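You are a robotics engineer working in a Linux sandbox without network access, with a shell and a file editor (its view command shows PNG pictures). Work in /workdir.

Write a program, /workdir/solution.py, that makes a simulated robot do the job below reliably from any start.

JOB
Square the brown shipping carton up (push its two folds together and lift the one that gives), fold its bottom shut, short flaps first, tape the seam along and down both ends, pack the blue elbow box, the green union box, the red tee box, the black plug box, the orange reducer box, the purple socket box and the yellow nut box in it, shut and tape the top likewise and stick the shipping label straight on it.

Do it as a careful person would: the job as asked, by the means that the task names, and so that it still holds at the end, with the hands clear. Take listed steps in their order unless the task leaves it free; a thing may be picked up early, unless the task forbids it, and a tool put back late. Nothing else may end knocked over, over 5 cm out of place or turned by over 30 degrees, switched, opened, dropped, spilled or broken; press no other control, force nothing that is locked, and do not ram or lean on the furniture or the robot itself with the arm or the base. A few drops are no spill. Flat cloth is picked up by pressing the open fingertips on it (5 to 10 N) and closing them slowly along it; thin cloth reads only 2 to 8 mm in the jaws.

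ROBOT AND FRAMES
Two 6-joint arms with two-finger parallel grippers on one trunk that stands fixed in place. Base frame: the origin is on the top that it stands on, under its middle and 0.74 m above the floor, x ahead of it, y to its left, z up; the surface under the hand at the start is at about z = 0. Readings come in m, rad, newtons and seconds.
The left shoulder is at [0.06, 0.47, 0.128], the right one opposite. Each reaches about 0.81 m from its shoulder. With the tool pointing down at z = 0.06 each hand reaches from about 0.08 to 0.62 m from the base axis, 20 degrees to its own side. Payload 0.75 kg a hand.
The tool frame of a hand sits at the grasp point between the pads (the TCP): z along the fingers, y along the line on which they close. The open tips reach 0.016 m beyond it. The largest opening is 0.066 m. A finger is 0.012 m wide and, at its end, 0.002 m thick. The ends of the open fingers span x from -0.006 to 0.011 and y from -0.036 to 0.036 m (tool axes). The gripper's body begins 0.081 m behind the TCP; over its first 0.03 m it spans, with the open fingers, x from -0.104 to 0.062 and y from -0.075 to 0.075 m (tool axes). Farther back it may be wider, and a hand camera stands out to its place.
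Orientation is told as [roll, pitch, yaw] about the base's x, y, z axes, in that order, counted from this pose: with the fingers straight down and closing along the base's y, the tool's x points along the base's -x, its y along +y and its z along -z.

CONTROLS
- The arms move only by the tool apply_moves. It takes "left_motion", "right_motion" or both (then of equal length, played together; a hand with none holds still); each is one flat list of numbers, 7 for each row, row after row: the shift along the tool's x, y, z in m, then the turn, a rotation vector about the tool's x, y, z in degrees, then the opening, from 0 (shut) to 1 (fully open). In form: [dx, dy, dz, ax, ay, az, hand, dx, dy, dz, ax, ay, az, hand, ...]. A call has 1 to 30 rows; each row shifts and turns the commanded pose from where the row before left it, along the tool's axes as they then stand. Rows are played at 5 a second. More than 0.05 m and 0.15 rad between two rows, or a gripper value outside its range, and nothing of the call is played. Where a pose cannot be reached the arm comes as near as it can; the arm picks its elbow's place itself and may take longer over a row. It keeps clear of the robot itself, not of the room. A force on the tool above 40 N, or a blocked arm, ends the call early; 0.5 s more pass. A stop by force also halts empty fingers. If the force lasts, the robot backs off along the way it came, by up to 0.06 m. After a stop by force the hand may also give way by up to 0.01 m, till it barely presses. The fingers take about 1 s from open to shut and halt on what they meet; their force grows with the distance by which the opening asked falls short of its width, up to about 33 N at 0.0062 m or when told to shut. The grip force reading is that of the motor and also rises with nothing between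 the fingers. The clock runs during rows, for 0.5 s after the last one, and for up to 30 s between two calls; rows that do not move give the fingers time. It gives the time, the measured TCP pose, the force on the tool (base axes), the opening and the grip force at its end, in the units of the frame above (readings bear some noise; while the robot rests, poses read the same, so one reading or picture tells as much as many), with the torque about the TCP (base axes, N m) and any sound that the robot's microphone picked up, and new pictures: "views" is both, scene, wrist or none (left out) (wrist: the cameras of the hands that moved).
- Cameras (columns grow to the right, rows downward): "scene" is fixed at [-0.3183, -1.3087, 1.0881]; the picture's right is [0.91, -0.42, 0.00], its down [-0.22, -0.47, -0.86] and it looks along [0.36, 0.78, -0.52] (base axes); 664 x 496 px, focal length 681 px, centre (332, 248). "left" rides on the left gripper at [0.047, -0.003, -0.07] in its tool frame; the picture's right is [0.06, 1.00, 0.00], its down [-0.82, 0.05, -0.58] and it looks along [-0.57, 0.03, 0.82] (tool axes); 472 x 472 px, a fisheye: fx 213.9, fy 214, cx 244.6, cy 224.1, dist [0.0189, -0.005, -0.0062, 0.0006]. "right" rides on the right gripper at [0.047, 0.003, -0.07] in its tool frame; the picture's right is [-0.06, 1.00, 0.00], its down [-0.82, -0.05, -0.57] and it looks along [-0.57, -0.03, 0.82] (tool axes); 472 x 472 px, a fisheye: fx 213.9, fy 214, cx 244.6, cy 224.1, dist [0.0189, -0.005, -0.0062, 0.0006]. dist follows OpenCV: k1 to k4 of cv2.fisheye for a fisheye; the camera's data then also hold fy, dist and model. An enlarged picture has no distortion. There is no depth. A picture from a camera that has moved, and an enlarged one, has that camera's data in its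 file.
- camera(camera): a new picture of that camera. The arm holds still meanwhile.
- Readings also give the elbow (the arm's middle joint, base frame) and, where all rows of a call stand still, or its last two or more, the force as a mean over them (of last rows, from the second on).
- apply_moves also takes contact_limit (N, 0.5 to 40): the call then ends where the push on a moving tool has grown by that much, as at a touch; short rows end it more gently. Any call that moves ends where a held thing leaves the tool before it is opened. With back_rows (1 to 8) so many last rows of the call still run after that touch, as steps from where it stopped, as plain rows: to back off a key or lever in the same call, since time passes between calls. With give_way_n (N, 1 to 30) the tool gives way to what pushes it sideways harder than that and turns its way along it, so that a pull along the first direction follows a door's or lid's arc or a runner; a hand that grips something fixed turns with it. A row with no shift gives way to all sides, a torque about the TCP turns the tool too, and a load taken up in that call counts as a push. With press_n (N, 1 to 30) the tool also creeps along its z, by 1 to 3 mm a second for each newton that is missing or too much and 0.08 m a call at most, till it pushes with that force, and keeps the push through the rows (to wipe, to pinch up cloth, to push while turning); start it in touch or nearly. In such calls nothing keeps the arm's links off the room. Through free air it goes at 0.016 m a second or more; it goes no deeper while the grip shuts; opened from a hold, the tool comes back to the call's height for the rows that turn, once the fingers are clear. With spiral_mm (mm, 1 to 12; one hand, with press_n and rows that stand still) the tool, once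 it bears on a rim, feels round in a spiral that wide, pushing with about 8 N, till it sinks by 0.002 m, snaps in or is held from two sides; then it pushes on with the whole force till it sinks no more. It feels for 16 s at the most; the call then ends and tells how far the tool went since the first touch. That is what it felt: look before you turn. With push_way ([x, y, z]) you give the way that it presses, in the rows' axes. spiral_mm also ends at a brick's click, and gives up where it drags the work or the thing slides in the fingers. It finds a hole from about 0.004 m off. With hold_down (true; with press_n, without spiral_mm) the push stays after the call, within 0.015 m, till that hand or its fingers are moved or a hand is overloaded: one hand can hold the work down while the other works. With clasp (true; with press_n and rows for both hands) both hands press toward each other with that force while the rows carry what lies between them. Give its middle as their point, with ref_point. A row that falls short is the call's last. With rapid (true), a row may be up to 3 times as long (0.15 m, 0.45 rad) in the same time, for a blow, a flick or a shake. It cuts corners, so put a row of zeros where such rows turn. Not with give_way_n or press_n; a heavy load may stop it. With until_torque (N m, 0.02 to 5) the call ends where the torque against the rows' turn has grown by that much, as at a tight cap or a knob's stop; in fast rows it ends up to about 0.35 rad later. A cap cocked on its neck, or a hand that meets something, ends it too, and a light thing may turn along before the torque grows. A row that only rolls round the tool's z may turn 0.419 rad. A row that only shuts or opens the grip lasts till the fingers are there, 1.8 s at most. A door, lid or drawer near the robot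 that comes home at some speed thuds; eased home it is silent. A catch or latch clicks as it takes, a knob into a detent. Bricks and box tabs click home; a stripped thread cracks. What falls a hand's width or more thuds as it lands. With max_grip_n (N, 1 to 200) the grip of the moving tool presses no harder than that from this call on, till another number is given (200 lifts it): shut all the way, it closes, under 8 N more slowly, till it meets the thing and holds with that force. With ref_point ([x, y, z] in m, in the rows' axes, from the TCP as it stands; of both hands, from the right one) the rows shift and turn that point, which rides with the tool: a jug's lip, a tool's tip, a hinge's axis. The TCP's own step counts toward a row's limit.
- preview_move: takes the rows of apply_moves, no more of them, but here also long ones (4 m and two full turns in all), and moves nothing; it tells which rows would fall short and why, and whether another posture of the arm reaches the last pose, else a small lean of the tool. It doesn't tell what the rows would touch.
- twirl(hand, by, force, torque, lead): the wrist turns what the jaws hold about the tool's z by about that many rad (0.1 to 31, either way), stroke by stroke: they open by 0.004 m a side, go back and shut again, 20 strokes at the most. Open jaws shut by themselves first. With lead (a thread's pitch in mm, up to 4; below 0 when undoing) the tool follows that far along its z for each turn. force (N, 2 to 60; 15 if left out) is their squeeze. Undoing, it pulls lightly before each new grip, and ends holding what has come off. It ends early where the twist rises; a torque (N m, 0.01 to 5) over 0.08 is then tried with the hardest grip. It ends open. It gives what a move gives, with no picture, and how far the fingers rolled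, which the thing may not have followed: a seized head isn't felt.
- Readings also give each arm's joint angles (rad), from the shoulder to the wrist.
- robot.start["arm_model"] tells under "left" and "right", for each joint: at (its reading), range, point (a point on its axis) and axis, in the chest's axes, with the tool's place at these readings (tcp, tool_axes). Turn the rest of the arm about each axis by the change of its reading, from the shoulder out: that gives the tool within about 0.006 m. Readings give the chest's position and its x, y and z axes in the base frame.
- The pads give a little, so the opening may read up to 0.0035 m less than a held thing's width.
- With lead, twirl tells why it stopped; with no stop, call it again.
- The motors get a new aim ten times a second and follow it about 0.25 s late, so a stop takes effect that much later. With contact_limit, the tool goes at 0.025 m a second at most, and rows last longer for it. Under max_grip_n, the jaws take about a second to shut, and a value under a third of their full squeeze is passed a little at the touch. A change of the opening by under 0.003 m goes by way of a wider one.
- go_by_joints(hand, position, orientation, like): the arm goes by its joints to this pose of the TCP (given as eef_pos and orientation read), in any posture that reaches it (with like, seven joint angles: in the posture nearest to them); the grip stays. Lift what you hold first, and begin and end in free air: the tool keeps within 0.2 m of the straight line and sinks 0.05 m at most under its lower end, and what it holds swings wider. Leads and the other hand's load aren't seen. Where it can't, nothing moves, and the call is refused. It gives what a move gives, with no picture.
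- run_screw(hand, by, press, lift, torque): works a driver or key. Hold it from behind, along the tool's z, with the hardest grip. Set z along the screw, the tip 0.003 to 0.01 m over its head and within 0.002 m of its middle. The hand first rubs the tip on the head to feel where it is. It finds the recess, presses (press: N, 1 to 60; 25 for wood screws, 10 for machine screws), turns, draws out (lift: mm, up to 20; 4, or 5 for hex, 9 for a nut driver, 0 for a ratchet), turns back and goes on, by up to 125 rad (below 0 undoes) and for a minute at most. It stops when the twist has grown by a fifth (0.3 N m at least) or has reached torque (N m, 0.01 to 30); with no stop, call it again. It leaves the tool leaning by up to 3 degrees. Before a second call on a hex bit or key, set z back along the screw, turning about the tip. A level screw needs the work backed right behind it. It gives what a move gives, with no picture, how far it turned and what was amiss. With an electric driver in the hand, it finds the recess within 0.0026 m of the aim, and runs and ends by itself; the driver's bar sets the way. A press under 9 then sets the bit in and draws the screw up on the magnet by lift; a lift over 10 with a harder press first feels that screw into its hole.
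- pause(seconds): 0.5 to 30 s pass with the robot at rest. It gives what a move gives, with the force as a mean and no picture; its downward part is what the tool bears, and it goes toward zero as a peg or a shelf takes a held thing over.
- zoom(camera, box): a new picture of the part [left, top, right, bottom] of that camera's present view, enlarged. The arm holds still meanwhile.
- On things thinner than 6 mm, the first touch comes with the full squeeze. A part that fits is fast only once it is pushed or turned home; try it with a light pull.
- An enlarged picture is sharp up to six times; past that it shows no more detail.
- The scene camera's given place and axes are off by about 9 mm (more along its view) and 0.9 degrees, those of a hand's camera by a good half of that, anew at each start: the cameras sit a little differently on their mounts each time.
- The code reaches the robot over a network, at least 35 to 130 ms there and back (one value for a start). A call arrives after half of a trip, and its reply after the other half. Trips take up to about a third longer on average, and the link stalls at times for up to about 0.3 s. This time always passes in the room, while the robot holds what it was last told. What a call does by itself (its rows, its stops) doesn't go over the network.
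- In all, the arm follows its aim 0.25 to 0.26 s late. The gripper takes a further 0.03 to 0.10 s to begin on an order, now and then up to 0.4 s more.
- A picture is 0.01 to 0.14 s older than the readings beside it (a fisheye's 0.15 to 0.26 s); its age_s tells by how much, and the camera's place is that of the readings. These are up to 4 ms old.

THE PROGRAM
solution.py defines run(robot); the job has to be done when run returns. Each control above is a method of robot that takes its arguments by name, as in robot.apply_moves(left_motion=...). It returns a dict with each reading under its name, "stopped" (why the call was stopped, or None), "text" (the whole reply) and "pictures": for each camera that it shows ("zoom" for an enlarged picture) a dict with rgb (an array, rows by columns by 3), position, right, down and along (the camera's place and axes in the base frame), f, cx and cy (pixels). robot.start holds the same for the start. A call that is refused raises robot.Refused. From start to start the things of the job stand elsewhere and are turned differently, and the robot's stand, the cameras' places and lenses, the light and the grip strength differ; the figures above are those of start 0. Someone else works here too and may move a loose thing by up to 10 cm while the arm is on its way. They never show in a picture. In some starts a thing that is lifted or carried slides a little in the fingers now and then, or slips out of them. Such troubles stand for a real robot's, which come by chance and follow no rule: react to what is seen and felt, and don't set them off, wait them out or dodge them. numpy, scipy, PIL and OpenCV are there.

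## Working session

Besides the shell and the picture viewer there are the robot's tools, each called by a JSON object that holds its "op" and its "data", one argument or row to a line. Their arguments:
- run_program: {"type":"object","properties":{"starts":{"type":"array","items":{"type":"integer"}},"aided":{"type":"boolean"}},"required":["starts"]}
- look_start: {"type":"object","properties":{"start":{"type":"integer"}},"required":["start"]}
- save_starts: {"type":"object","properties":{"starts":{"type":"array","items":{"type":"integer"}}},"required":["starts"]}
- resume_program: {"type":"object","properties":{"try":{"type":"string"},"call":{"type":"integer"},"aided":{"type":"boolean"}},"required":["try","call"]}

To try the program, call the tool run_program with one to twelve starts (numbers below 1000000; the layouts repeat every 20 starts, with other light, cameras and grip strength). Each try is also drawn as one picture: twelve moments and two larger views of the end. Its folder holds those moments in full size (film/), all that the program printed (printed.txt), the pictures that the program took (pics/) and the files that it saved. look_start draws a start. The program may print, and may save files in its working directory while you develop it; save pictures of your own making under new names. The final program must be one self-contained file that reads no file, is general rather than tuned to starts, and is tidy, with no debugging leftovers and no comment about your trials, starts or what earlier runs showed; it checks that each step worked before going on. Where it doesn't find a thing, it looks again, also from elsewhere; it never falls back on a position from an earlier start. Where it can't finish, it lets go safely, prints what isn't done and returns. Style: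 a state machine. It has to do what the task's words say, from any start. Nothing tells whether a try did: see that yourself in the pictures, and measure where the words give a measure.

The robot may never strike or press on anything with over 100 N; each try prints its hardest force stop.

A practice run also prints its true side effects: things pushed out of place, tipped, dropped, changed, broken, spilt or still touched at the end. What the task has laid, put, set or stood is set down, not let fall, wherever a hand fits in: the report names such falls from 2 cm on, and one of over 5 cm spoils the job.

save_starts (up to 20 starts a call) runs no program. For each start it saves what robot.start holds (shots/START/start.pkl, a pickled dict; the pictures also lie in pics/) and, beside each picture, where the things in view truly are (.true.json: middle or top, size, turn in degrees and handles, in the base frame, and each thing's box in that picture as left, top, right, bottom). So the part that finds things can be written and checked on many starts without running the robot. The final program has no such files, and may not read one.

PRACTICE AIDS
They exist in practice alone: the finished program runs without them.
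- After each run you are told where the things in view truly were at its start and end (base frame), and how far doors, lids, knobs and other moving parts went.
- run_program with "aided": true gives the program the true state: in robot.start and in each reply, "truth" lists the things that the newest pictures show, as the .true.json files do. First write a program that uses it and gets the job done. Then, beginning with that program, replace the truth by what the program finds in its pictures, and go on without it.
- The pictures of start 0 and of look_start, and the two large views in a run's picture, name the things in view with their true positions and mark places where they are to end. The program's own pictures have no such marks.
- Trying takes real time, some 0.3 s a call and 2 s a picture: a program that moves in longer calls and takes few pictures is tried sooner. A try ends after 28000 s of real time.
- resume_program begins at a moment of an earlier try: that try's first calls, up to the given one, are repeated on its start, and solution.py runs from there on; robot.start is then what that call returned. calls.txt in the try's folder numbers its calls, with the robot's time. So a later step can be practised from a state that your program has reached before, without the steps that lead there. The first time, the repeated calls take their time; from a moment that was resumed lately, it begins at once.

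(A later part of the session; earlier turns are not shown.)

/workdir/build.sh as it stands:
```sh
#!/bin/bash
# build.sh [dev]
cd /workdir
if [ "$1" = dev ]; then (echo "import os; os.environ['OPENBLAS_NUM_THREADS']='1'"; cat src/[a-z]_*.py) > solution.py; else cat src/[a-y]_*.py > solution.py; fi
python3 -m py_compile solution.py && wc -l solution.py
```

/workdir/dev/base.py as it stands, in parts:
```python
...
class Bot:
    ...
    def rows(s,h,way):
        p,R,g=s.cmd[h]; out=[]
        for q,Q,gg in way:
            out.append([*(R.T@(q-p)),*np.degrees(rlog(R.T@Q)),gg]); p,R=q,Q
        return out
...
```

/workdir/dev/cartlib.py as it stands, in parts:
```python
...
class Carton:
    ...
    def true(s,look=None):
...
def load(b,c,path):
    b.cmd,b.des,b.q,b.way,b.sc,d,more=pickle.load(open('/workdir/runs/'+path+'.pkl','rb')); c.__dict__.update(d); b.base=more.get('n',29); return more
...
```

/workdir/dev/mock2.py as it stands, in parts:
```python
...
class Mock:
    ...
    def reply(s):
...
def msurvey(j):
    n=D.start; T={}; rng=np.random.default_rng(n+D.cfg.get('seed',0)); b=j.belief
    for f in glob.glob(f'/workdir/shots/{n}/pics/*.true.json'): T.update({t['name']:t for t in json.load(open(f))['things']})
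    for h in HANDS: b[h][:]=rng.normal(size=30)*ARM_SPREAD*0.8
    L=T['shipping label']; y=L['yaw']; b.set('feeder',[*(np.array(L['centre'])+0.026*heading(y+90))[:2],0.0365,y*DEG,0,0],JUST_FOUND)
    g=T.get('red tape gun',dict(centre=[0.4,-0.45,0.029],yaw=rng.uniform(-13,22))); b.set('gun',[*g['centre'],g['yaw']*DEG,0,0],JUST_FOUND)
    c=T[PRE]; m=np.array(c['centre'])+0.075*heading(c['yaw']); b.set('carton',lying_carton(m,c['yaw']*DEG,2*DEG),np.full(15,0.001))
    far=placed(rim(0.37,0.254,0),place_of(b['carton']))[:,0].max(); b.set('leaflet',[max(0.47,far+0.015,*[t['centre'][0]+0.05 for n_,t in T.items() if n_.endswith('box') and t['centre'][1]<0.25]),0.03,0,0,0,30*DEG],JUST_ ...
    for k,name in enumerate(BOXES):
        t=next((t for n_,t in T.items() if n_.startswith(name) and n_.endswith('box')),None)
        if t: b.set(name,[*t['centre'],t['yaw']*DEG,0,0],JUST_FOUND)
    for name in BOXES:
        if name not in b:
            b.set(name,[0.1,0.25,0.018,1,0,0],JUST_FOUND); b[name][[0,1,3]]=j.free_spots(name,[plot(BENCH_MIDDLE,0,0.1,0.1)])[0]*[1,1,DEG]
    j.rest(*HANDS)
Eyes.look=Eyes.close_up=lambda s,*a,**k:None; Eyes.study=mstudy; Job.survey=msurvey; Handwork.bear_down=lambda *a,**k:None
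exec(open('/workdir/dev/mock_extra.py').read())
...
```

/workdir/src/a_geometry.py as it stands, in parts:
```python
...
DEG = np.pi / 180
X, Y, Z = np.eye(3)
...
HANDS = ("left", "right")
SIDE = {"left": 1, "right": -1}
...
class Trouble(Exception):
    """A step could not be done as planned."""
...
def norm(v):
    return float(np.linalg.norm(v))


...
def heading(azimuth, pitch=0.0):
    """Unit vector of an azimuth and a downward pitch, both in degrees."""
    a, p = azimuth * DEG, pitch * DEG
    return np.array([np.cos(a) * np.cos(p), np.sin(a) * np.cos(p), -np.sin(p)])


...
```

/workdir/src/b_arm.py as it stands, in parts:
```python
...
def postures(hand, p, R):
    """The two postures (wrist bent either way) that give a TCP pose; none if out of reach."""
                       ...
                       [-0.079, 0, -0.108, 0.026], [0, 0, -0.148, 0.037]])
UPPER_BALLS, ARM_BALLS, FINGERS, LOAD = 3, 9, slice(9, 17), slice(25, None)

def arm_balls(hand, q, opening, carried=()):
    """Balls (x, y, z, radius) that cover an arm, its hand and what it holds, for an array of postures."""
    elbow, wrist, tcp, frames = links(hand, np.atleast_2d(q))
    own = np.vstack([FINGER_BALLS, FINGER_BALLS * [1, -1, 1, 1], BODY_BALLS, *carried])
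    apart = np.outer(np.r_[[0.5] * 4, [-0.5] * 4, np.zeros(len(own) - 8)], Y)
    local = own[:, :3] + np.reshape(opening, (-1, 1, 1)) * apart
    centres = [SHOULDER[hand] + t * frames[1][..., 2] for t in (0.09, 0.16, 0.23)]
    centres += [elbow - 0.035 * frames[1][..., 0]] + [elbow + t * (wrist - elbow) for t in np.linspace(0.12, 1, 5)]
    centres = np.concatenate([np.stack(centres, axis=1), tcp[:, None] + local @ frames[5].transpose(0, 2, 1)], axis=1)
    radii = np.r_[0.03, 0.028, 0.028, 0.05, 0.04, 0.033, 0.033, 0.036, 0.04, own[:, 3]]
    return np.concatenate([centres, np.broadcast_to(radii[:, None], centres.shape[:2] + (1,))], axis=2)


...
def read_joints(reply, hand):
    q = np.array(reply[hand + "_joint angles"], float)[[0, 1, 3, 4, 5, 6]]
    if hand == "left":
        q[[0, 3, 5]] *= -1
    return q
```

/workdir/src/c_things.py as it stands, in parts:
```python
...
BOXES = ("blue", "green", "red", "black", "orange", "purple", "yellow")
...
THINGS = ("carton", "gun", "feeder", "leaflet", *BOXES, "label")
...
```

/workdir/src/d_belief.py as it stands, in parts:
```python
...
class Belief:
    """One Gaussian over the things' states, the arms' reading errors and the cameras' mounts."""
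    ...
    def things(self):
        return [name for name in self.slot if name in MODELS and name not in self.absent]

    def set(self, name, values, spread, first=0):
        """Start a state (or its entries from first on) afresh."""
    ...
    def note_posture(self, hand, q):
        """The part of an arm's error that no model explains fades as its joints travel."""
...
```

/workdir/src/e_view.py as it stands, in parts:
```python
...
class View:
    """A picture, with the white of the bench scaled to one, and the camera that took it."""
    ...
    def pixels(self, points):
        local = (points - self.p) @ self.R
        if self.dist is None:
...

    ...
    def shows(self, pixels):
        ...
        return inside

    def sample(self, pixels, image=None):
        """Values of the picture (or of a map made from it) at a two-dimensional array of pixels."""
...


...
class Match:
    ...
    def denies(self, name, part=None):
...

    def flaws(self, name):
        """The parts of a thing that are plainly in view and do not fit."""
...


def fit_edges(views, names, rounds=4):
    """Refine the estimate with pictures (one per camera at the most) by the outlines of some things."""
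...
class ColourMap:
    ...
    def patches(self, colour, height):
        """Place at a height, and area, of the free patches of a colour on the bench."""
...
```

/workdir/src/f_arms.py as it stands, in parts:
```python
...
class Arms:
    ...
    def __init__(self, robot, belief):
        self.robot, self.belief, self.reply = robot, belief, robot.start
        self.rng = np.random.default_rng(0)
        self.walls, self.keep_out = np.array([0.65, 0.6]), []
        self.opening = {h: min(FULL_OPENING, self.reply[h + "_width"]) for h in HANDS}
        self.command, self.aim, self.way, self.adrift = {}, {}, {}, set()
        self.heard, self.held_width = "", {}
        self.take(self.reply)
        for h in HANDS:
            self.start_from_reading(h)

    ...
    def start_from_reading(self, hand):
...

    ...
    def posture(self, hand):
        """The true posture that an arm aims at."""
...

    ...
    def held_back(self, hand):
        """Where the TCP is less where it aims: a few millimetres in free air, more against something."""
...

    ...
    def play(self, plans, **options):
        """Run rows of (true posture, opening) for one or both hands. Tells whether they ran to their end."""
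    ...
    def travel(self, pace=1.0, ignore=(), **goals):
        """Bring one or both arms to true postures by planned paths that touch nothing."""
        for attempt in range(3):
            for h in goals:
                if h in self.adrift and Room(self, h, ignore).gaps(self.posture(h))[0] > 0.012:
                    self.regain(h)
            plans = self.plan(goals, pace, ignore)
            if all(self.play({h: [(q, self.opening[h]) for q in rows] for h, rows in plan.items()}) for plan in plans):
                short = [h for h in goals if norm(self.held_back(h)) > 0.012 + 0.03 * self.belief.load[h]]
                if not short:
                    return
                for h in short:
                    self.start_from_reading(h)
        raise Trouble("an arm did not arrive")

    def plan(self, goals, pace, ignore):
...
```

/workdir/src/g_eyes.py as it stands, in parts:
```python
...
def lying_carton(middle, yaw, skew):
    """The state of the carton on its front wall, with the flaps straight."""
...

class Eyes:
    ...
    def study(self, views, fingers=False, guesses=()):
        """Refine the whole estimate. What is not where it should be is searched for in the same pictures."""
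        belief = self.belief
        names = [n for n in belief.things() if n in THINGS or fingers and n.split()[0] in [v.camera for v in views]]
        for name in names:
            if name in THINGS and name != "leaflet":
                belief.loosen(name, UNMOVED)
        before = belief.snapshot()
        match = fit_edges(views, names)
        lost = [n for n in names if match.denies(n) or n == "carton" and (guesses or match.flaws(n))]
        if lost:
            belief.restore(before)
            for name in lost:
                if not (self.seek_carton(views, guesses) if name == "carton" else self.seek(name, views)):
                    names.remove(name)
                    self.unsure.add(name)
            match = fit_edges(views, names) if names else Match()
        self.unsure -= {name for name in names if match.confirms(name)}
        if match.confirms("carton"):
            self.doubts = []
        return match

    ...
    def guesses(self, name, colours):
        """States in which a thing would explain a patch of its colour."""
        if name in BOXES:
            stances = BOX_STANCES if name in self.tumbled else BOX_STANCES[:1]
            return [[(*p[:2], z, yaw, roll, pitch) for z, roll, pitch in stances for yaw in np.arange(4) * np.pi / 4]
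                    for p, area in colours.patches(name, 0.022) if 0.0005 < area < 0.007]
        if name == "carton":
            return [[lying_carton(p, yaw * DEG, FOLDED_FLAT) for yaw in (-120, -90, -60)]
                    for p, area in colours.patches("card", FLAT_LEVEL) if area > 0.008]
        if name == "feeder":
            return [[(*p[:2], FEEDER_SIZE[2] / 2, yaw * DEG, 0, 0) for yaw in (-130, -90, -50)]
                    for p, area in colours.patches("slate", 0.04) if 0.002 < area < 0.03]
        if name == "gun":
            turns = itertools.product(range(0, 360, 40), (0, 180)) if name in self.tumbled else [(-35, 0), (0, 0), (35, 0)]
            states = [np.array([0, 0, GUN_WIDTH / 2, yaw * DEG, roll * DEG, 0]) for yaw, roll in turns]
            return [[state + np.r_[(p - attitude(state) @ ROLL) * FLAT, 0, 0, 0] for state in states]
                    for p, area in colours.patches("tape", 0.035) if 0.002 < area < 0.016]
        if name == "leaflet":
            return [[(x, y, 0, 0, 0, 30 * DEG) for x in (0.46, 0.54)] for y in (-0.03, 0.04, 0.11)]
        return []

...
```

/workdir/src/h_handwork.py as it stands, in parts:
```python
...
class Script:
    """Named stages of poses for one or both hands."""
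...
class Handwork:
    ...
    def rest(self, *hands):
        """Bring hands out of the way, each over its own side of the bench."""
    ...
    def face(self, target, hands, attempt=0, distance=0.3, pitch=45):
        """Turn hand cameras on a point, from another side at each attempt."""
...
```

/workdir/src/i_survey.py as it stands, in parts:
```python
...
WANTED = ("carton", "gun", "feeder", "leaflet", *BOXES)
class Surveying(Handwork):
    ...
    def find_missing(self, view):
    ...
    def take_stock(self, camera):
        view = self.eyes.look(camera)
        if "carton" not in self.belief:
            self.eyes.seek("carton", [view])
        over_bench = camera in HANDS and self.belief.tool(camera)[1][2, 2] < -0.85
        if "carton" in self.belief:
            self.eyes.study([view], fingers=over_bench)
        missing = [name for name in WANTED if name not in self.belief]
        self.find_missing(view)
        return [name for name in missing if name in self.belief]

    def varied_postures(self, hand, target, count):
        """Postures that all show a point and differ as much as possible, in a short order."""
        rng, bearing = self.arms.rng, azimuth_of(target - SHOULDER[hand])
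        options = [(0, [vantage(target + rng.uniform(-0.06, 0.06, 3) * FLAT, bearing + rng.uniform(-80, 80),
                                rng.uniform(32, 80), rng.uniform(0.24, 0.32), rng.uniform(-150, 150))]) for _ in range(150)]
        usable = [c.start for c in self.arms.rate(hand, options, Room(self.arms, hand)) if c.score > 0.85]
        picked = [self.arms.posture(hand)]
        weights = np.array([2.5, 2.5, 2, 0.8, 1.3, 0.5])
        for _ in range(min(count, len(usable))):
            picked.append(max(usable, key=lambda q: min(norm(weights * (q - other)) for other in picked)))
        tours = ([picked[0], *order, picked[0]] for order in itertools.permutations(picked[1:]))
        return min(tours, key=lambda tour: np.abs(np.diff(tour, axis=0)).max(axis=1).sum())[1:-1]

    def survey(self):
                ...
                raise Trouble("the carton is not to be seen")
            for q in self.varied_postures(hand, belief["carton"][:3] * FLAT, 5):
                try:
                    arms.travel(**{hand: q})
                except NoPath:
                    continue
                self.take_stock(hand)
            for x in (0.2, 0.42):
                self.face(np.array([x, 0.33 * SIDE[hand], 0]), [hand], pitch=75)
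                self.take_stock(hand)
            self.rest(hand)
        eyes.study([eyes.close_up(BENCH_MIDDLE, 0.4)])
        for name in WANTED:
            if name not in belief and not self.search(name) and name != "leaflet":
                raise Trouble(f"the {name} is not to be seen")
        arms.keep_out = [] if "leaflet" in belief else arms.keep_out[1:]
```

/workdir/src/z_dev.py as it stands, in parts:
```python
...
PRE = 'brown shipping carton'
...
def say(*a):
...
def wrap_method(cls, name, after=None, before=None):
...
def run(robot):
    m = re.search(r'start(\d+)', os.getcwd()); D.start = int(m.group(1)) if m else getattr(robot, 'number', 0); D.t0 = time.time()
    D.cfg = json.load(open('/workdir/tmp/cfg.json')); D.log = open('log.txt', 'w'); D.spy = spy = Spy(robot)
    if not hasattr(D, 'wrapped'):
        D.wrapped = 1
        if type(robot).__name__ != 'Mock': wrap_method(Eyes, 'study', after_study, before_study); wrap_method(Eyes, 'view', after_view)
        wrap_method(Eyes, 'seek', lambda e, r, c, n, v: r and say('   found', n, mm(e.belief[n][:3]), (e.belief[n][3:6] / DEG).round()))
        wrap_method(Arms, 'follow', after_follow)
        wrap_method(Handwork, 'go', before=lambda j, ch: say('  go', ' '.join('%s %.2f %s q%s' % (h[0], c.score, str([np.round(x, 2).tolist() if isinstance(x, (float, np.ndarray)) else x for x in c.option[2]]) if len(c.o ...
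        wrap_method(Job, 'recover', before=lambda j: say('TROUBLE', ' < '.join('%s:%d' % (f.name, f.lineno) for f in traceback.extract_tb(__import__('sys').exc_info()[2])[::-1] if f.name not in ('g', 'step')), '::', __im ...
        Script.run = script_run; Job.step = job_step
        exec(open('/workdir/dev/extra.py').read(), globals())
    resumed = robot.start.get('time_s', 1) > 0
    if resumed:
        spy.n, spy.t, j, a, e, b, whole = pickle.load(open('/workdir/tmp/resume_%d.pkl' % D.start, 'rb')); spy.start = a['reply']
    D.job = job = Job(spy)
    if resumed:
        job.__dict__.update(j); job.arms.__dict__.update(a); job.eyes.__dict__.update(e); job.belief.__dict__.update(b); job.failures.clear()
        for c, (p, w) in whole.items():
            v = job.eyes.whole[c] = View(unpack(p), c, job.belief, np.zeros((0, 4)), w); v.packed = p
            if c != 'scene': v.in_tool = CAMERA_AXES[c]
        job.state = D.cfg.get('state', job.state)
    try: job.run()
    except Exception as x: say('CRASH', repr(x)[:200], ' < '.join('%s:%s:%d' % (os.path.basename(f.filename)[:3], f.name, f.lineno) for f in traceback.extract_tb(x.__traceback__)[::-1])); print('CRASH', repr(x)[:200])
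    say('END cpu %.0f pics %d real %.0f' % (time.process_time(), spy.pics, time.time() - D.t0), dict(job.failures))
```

View /workdir/tmp/m1.png

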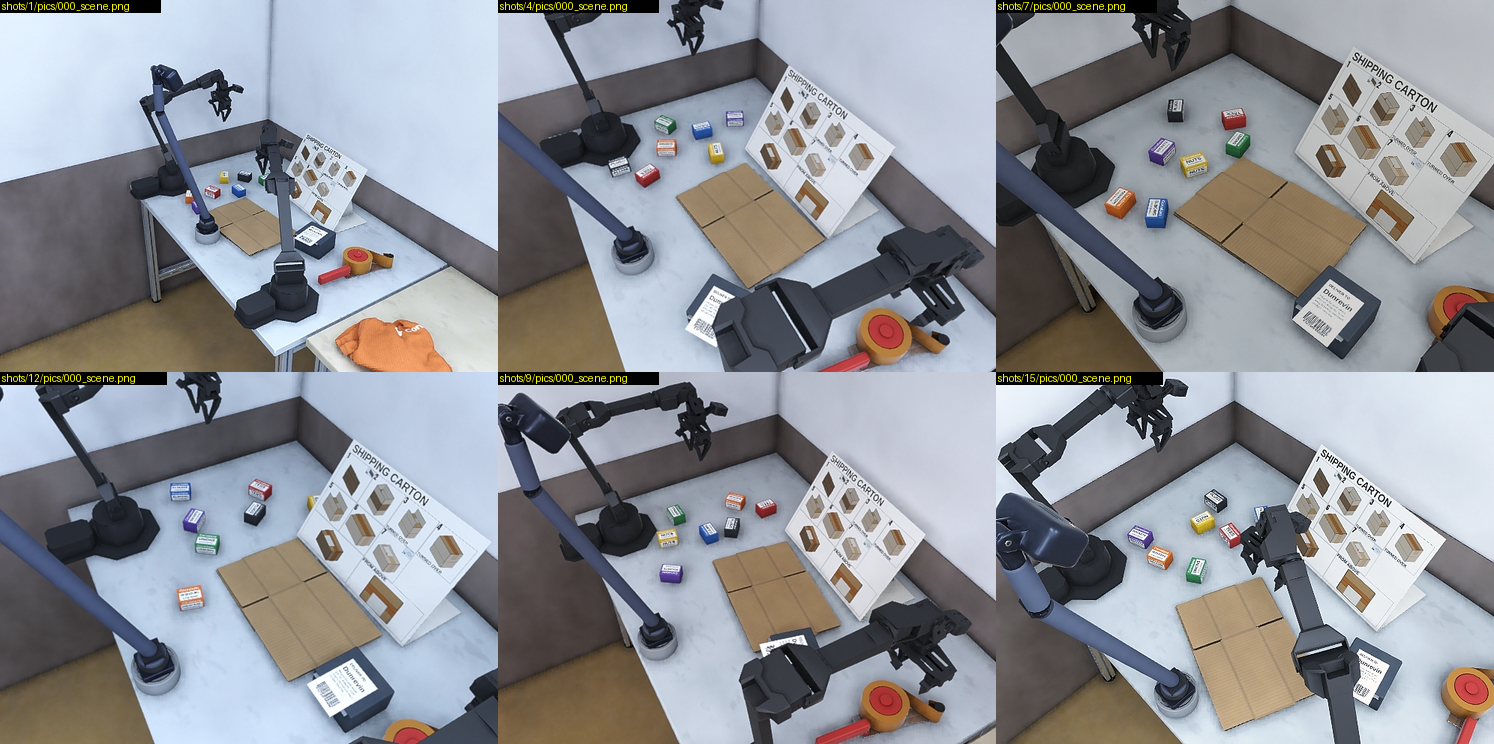

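```bash
cd /workdir; cat dev/pnp.py | head -40; cat dev/mock_extra.py; cat dev/extra.py; cat dev/l.sh dev/v.sh
```

```text
exec(open('/workdir/dev/lib.py').read())
def pnp(st,pics,tr):
    bel=Belief(); from_truth(bel,tr,0.0005); out=[]
    for rep in (0,1):
        for i,(h,r,c) in enumerate(pics):
            set_read(bel,h,c,read_joints(r,h)); 
            if rep: bel.loosen(h,[0.03]*3+[0.01]*3,MOUNT.start)
            v=View(c,h,bel); s=fit_edges(v,bel.things(),[],4)
            if rep:
                G=v.twists(); T=np.eye(6); T[3:,:3]=-np.cross(np.eye(3),v.p).T*-1*-1; T[3:,:3]=np.cross(np.eye(3),v.p).T
                out.append(dict(h=h,q=bel.read[h].copy(),p=v.p.copy(),R=v.R.copy(),cov=T@G@bel.cov@G.T@T.T,s=s))
    return out
res={}
for f in sys.argv[1:]:
    log,pics,tr=pickle.load(open(f,'rb')); res[f]=pnp(f,pics,tr)
    way={}
    k=0
    for o in res[f]:
        L=min((l for l in log if l[0]==o['h']),key=lambda l:np.abs(l[2]-o['q']).sum()); o['way']=np.sign(L[2]-L[1])
    print(f,np.median([np.sqrt(np.diag(o['cov'])) for o in res[f]],axis=0)*1000)
pickle.dump(res,open('/workdir/tmp/pnp.pkl','wb'))
def topview(job,plots=(),name='top'):
    im=np.full((300,440,3),255,np.uint8); S=380; px=lambda p:(int(260-(p[1]-0.03)*S),int(270-p[0]*S))
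    def poly(sol,col,th=1):
        s,R,p=sol; P=np.array([px(c) for c in s.corners@R.T+p if c[2]<0.6]); cv2.polylines(im,[cv2.convexHull(P)],True,col,th)
    for x in (0,0.2,0.4,0.6): cv2.line(im,px((x,.7)),px((x,-.6)),(225,225,225))
    for y in (-.4,-.2,0,.2,.4,.6): cv2.line(im,px((0,y)),px((.7,y)),(225,225,225))
    for s in plots: poly(s,(200,200,0))
    for s in FIXTURES: poly(s,(0,0,0))
    for n in job.belief.things():
        if n in THINGS:
            for s in job.belief.solids([n]): poly(s,(255,0,0) if n in BOXES else (0,100,160) if n=='carton' else (0,140,0))
    cv2.putText(im,str(D.start),(5,20),0,0.7,(0,0,0),2); cv2.rectangle(im,(0,0),(439,299),(0,0,0)); cv2.imwrite(name+'.png',im)
def _cb(j,needed,_f=Job.clear_boxes):
    try: _f(j,needed)
    finally:
        if j.state=='make_room': topview(j,needed)
Job.clear_boxes=_cb

#!/bin/bash
# l.sh cols scale sedrange [glob]: last run's log + montage
R=$(ls -d /workdir/runs/* | sort -V | tail -1); basename $R; sed 's/array//g' $R/log.txt | cut -c1-${W:-190}; /workdir/dev/v.sh ${1:-4} ${2:-0.7} ${3:-1,20p} "$4" 2>/dev/null
#!/bin/bash
# usage: v.sh cols scale sedrange [glob] : montage of last run's pics + log
R=$(ls -d /workdir/runs/* | sort -V | tail -1)
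python3 /workdir/dev/mont.py /workdir/tmp/m1.png $1 $2 $(ls $R/pics/${4:-*}.png | grep -v /000_ | sed -n "$3")
```

```bash
cd /workdir; cat > dev/head.py <<'E'
import sys,os,glob,json,pickle
os.environ['OPENBLAS_NUM_THREADS']='1'
for _f in sorted(glob.glob('/workdir/src/[a-z]_*.py')): exec(compile(open(_f).read(),_f,'exec'))
E
cat > tmp/t.py <<'E'
exec(open('/workdir/dev/head.py').read())
for n in range(20):
    st=pickle.load(open(f'shots/{n}/start.pkl','rb')); T={}
    for f in glob.glob(f'shots/{n}/pics/*.true.json'): T.update({t['name']:t for t in json.load(open(f))['things']})
    b=Belief()
    for h in HANDS: b.note_posture(h,read_joints(st,h))
    for name in BOXES:
        t=next((t for n_,t in T.items() if n_.startswith(name) and n_.endswith('box')),None)
        if t: b.set(name,[*t['centre'],t['yaw']*DEG,0,0],np.full(6,3e-4))
    c=T[PRE]; m=np.array(c['centre'])+0.075*heading(c['yaw']); b.set('carton',lying_carton(m,c['yaw']*DEG,2*DEG),np.full(15,0.001))
    v=View(st['pictures']['scene'],'scene',b,np.vstack([arm_balls(h,b.read[h],0.066)[0] for h in HANDS]))
    fit_edges([v],[x for x in b.things() if x in THINGS])
    out=[]
    for ax,us in ((1,(0.25,0.35,0.45,0.55)),(0,(0.55,0.45,0.35))):
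        r=[]
        for u in us:
            t=np.arange(0.54,0.85,0.001); P=np.zeros((len(t),3)); P[:,ax]=t; P[:,1-ax]=u
            g=v.sample(v.pixels(P)[None])[0].mean(axis=1); k=np.flatnonzero((g[:-1]>0.55)&(g[1:]<=0.55))
            r.append(int(t[k[0]]*1000) if len(k) else 0)
        out.append(r)
    print(n,out)
E
python3 tmp/t.py
```

```text
0 [[630, 632, 632, 629], [732, 813, 827]]
1 [[587, 585, 583, 582], [592, 569, 543]]
2 [[638, 637, 577, 634], [728, 734, 611]]
3 [[586, 585, 584, 581], [673, 680, 677]]
4 [[586, 587, 586, 584], [667, 734, 683]]
5 [[635, 634, 632, 633], [726, 570, 762]]
6 [[636, 636, 560, 635], [733, 737, 572]]
7 [[637, 636, 635, 634], [735, 738, 737]]
8 [[606, 604, 0, 580], [727, 736, 729]]
9 [[634, 634, 632, 632], [724, 730, 772]]
10 [[634, 634, 633, 631], [720, 803, 701]]
11 [[585, 585, 583, 584], [724, 736, 738]]
12 [[569, 639, 635, 636], [736, 737, 749]]
13 [[636, 635, 634, 632], [735, 731, 667]]
14 [[636, 635, 636, 635], [738, 739, 739]]
15 [[587, 588, 587, 587], [731, 738, 739]]
16 [[686, 685, 685, 684], [729, 742, 801]]
17 [[631, 628, 627, 628], [717, 727, 568]]
18 [[636, 634, 633, 634], [729, 783, 568]]
19 [[586, 583, 584, 580], [667, 679, 767]]
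```

```bash
cd /workdir; python3 - <<'E'
import re
def sub(f,a,b,n=1):
    s=open(f).read(); assert a in s,(f,a); open(f,'w').write(s.replace(a,b,n))
sub('src/b_arm.py','UPPER_BALLS, ARM_BALLS, FINGERS, LOAD = 3, 9, slice(9, 17), slice(25, None)','UPPER_BALLS, ARM_BALLS, FINGERS, LOAD = 3, 10, slice(10, 18), slice(26, None)')
sub('src/b_arm.py','''    centres += [elbow - 0.035 * frames[1][..., 0]] + [elbow + t * (wrist - elbow) for t in np.linspace(0.12, 1, 5)]
''','''    centres += [elbow + frames[1] @ [-0.04, side, 0] for side in (-0.022, 0.022)]
    centres += [elbow + t * (wrist - elbow) for t in np.linspace(0.12, 1, 5)]
''')
sub('src/b_arm.py','0.028, 0.028, 0.05, 0.04,','0.028, 0.028, 0.04, 0.04, 0.04,')
sub('src/f_arms.py','np.array([0.65, 0.6]), []','np.array([0.665, 0.585]), []')
sub('src/f_arms.py','''            plans = self.plan(goals, pace, ignore)
            if all(self.play({h: [(q, self.opening[h]) for q in rows] for h, rows in plan.items()}) for plan in plans):
                short = [h for h in goals if norm(self.held_back(h)) > 0.012 + 0.03 * self.belief.load[h]]
                if not short:
                    return
                for h in short:
                    self.start_from_reading(h)
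        raise Trouble("an arm did not arrive")
''','''            if all(self.run_plan(plan) for plan in self.plan(goals, pace, ignore)):
                short = [h for h in goals if norm(self.held_back(h)) > 0.012 + 0.03 * self.belief.load[h]]
                if not short:
                    return
                for h in short:
                    self.start_from_reading(h)
        raise Trouble("an arm did not arrive")

    def run_plan(self, plan):
        """Play rows of postures. Arms that meet something go back a little the way they came."""
        plan = {h: np.vstack([self.posture(h), rows]) for h, rows in plan.items()}
        done = self.play({h: [(q, self.opening[h]) for q in rows[1:]] for h, rows in plan.items()})
        stopped = self.reply["stopped"]
        if stopped:
            reached = {h: np.abs(rows - self.posture(h)).sum(axis=1).argmin() for h, rows in plan.items()}
            self.play({h: [(q, self.opening[h]) for q in plan[h][:max(k, 1)][::-1][:4]] for h, k in reached.items()})
            if "upper arm" in stopped:
                self.walls = self.walls - 0.01 * Y[:2]
            raise Trouble("an arm met something on its way")
        return done
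''')
sub('src/g_eyes.py','''if match.denies(n) or n == "carton" and (guesses or match.flaws(n))]''','''if match.denies(n) or n in ("carton", "gun") and match.flaws(n) or n == "carton" and guesses]''')
sub('src/g_eyes.py','''for p, area in colours.patches(name, 0.022) if 0.0005 < area < 0.007]''','''for p, area in colours.patches(name, 0.022) if 0.0005 < area < 0.007 and p[1] > -0.2]''')
E
sed -n 1,200p runs/058_start4/log.txt | cut -c1-150 | grep -v " go " | head -40
./build.sh dev; python3 dev/mock2.py $(seq 0 19) 2>&1 | cut -c1-150
```

```text
#0 t0 ===== survey cpu 1 pics 0 real 0
#5 t5    found carton [295   1   7] [-82.  90.   0.]
#5 t5    found gun [ 371 -471   29] [34.  0. -0.]
#5 t5    found leaflet [432  38   0] [ 3. -0. 30.]
#5 t5    found blue [325 372  18] [-5.  0.  0.]
#5 t5    found red [100 258  18] [19.  0. -0.]
#5 t5    found yellow [321 260  18] [73. -0.  0.]
#10 t21    found feeder [ 110 -250   37] [-58.   0.   0.]
#19 t51    found purple [465 377  18] [156.   0.   0.]
#23 t62    found green [243 459  18] [121.  -0.  -0.]
#23 t62    found black [ 45 338  18] [-0.  0.  0.]
#23 t62    found orange [204 348  18] [154.   0.  -0.]
#28 t68    found feeder [ 120 -237   37] [-57.   0.  -0.]
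#33 t82    found feeder [ 121 -238   36] [-69.  -0.  -0.]
#40 t102    found feeder [ 118 -250   37] [-57.  -0.   0.]
#47 t115 CRASH AttributeError("'View' object has no attribute 'packed'") sol:checkpoint:2307 < sol:job_step:2302 < sol:run:2167 < sol:run:2336
#47 t115 END cpu 13 pics 18 real 180 {}
2351 solution.py
-- 0 CRASH AttributeError("'NoneType' object has no attribute 'rgb'")
t9 cpu7 pics2 calls8 {}
-- 1 CRASH AttributeError("'NoneType' object has no attribute 'rgb'")
t13 cpu6 pics2 calls8 {}
-- 2 make_room: there is no room to open the carton
make_room: there is no room to open the carton
make_room: there is no room to open the carton
make_room: there is no room to open the carton
Not done: make_room
t3 cpu24 pics0 calls4 {'make_room': 4}
-- 3 CRASH AttributeError("'NoneType' object has no attribute 'rgb'")
t11 cpu5 pics2 calls8 {}
-- 4 CRASH AttributeError("'NoneType' object has no attribute 'rgb'")
t14 cpu1 pics3 calls9 {}
-- 5 CRASH AttributeError("'NoneType' object has no attribute 'rgb'")
t9 cpu8 pics2 calls8 {}
-- 6 CRASH AttributeError("'NoneType' object has no attribute 'rgb'")
t10 cpu2 pics2 calls8 {}
-- 7 CRASH AttributeError("'NoneType' object has no attribute 'rgb'")
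t9 cpu4 pics2 calls8 {}
-- 8 CRASH AttributeError("'NoneType' object has no attribute 'rgb'")
t12 cpu5 pics2 calls8 {}
-- 9 CRASH AttributeError("'NoneType' object has no attribute 'rgb'")
t10 cpu1 pics2 calls8 {}
-- 10 make_room: the left arm has no way to do this
make_room: the left arm has no way to do this
make_room: the left arm has no way to do this
make_room: the left arm has no way to do this
Not done: make_room
t3 cpu5 pics0 calls4 {'make_room': 4}
-- 11 CRASH AttributeError("'NoneType' object has no attribute 'rgb'")
t9 cpu5 pics2 calls8 {}
-- 12 CRASH AttributeError("'NoneType' object has no attribute 'rgb'")
t9 cpu5 pics2 calls8 {}
-- 13 CRASH AttributeError("'NoneType' object has no attribute 'rgb'")
t12 cpu4 pics2 calls8 {}
-- 14 CRASH AttributeError("'NoneType' object has no attribute 'rgb'")
t9 cpu8 pics2 calls8 {}
-- 15 CRASH AttributeError("'NoneType' object has no attribute 'rgb'")
t12 cpu6 pics2 calls8 {}
-- 16 make_room: there is no room to open the carton
make_room: there is no room to open the carton
make_room: there is no room to open the carton
make_room: there is no room to open the carton
Not done: make_room
t3 cpu11 pics0 calls4 {'make_room': 4}
-- 17 CRASH AttributeError("'NoneType' object has no attribute 'rgb'")
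t11 cpu4 pics2 calls8 {}
-- 18 CRASH AttributeError("'NoneType' object has no attribute 'rgb'")
t10 cpu4 pics2 calls8 {}
-- 19 CRASH AttributeError("'NoneType' object has no attribute 'rgb'")
t9 cpu1 pics2 calls8 {}
```

```bash
cd /workdir; cat > dev/ed.py <<'E'
def sub(f,a,b,n=1):
    f='/workdir/'+f; s=open(f).read(); assert a in s,(f,a[:60]); open(f,'w').write(s.replace(a,b,n))
E
python3 - <<'E'
exec(open('/workdir/dev/ed.py').read())
sub('src/i_survey.py','''        self.find_missing(view)
        return [name for name in missing if name in self.belief]
''','''        self.find_missing(view)
        return view

    def find_side_wall(self, view):
        """The left elbow may swing out as far as the foot of the wall, where the bright bench ends."""
        across = np.arange(0.5, 0.76, 0.002)
        pixels = view.pixels(np.array([[(x, y, 0) for y in across] for x in np.linspace(0.2, 0.6, 11)]))
        dark = (view.sample(pixels).mean(axis=2) < 0.55) & view.shows(pixels)
        feet = np.array([across[np.flatnonzero(~row[:k])[-1]] for row, k in zip(dark, dark.nonzero()[1].max(initial=0) - dark[:, ::-1].argmax(axis=1)) if False])
''')
s=open('/workdir/src/i_survey.py').read()
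a=s.index("        dark = (view.sample(pixels)"); b=s.index("    def varied_postures")
s=s[:a]+'''        bright = view.sample(pixels).mean(axis=2) > 0.55
        ends = [np.flatnonzero(row[:-12] & ~np.convolve(row, np.ones(12), "valid")[1:].astype(bool) & shown[12:])
                for row, shown in zip(bright, view.shows(pixels))]
        feet = np.array([across[end[0]] for end in ends if len(end)])
        if len(feet) >= 6 and (np.abs(feet - np.median(feet)) < 0.008).sum() >= 6:
            self.arms.walls[1] = np.median(feet) - 0.002

'''+s[b:]
s=s.replace('''        missing = [name for name in WANTED if name not in self.belief]
''','').replace('''                self.face(np.array([x, 0.33 * SIDE[hand], 0]), [hand], pitch=75)
                self.take_stock(hand)
''','''                self.face(np.array([x, 0.33 * SIDE[hand], 0]), [hand], pitch=75)
                view = self.take_stock(hand)
                if hand == "left":
                    self.find_side_wall(view)
''')
open('/workdir/src/i_survey.py','w').write(s)
sub('src/f_arms.py','self.walls = self.walls - 0.01 * Y[:2]','self.walls[1] -= 0.01')
sub('dev/mock2.py',"    j.rest(*HANDS)\n","    j.arms.walls[1]=[.63,.585,.635,.585,.585,.635,.635,.635,.605,.635,.635,.585,.635,.635,.635,.585,.685,.628,.635,.585][n]-0.002\n    j.rest(*HANDS)\n")
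sub('dev/mock2.py',"Eyes.look=","snap=lambda *a,**k:None\nEyes.look=")
sub('src/z_dev.py',"        Script.run = script_run","        wrap_method(Surveying, 'find_side_wall', lambda j, *a: say('   wall', j.arms.walls))\n        Script.run = script_run")
E
./build.sh dev; python3 dev/mock2.py $(seq 0 9) 2>&1 | cut -c1-150 > tmp/a.txt & python3 dev/mock2.py $(seq 10 19) 2>&1 | cut -c1-150 > tmp/b.txt; wait; cat tmp/a.txt tmp/b.txt
```

```text
2364 solution.py
-- 0 t190 cpu7 pics44 calls84 {}
-- 1 t184 cpu10 pics39 calls76 {}
-- 2 t160 cpu6 pics34 calls66 {}
-- 3 t146 cpu8 pics29 calls58 {}
-- 4 t98 cpu1 pics13 calls33 {}
-- 5 t195 cpu7 pics44 calls84 {}
-- 6 t161 cpu4 pics34 calls66 {}
-- 7 t158 cpu4 pics34 calls66 {}
-- 8 t166 cpu5 pics34 calls67 {}
-- 9 t158 cpu4 pics34 calls66 {}
-- 10 t163 cpu6 pics34 calls68 {}
-- 11 t178 cpu11 pics39 calls76 {}
-- 12 t178 cpu8 pics39 calls75 {}
-- 13 t200 cpu7 pics44 calls85 {}
-- 14 t205 cpu9 pics49 calls93 {}
-- 15 t166 cpu8 pics34 calls67 {}
-- 16 stand_up: the left arm has no way to do this
stand_up: the left arm has no way to do this
stand_up: the left arm has no way to do this
stand_up: the left arm has no way to do this
Not done: stand_up
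t153 cpu6 pics34 calls68 {'stand_up': 4}
-- 17 t147 cpu4 pics29 calls57 {}
-- 18 t185 cpu9 pics39 calls75 {}
-- 19 t154 cpu5 pics34 calls66 {}
```

```bash
cd /workdir; tail -12 tmp/mock/start16/log.txt | cut -c1-200
```

```text
#61 t139    back l[0 0 0] w0 TRUE None yawNone tiltNone aNone 
#62 t142    leave l[0 0 0] w0 r[0 0 0] w0 TRUE None yawNone tiltNone aNone 
#62 t142   go l 0.97  q[-0.6 -0.8  2.1  0.   1.3 -0. ] r 0.88  q[ 1.2  0.4  1.1 -0.   0.8  0. ]
#64 t146 ===== stand_up cpu 53 pics 34 real 6
#65 t150 TROUBLE choose:237 < prepare:142 < stand_up:215 < do_stand_up:26 :: the left arm has no way to do this
#65 t150 ===== stand_up cpu 54 pics 34 real 6
#66 t151 TROUBLE choose:237 < prepare:142 < stand_up:215 < do_stand_up:26 :: the left arm has no way to do this
#66 t151 ===== stand_up cpu 54 pics 34 real 6
#67 t152 TROUBLE choose:237 < prepare:142 < stand_up:215 < do_stand_up:26 :: the left arm has no way to do this
#67 t152 ===== stand_up cpu 54 pics 34 real 6
#68 t153 TROUBLE choose:237 < prepare:142 < stand_up:215 < do_stand_up:26 :: the left arm has no way to do this
#68 t153 END cpu 54 pics 34 real 6 {'stand_up': 4}
```

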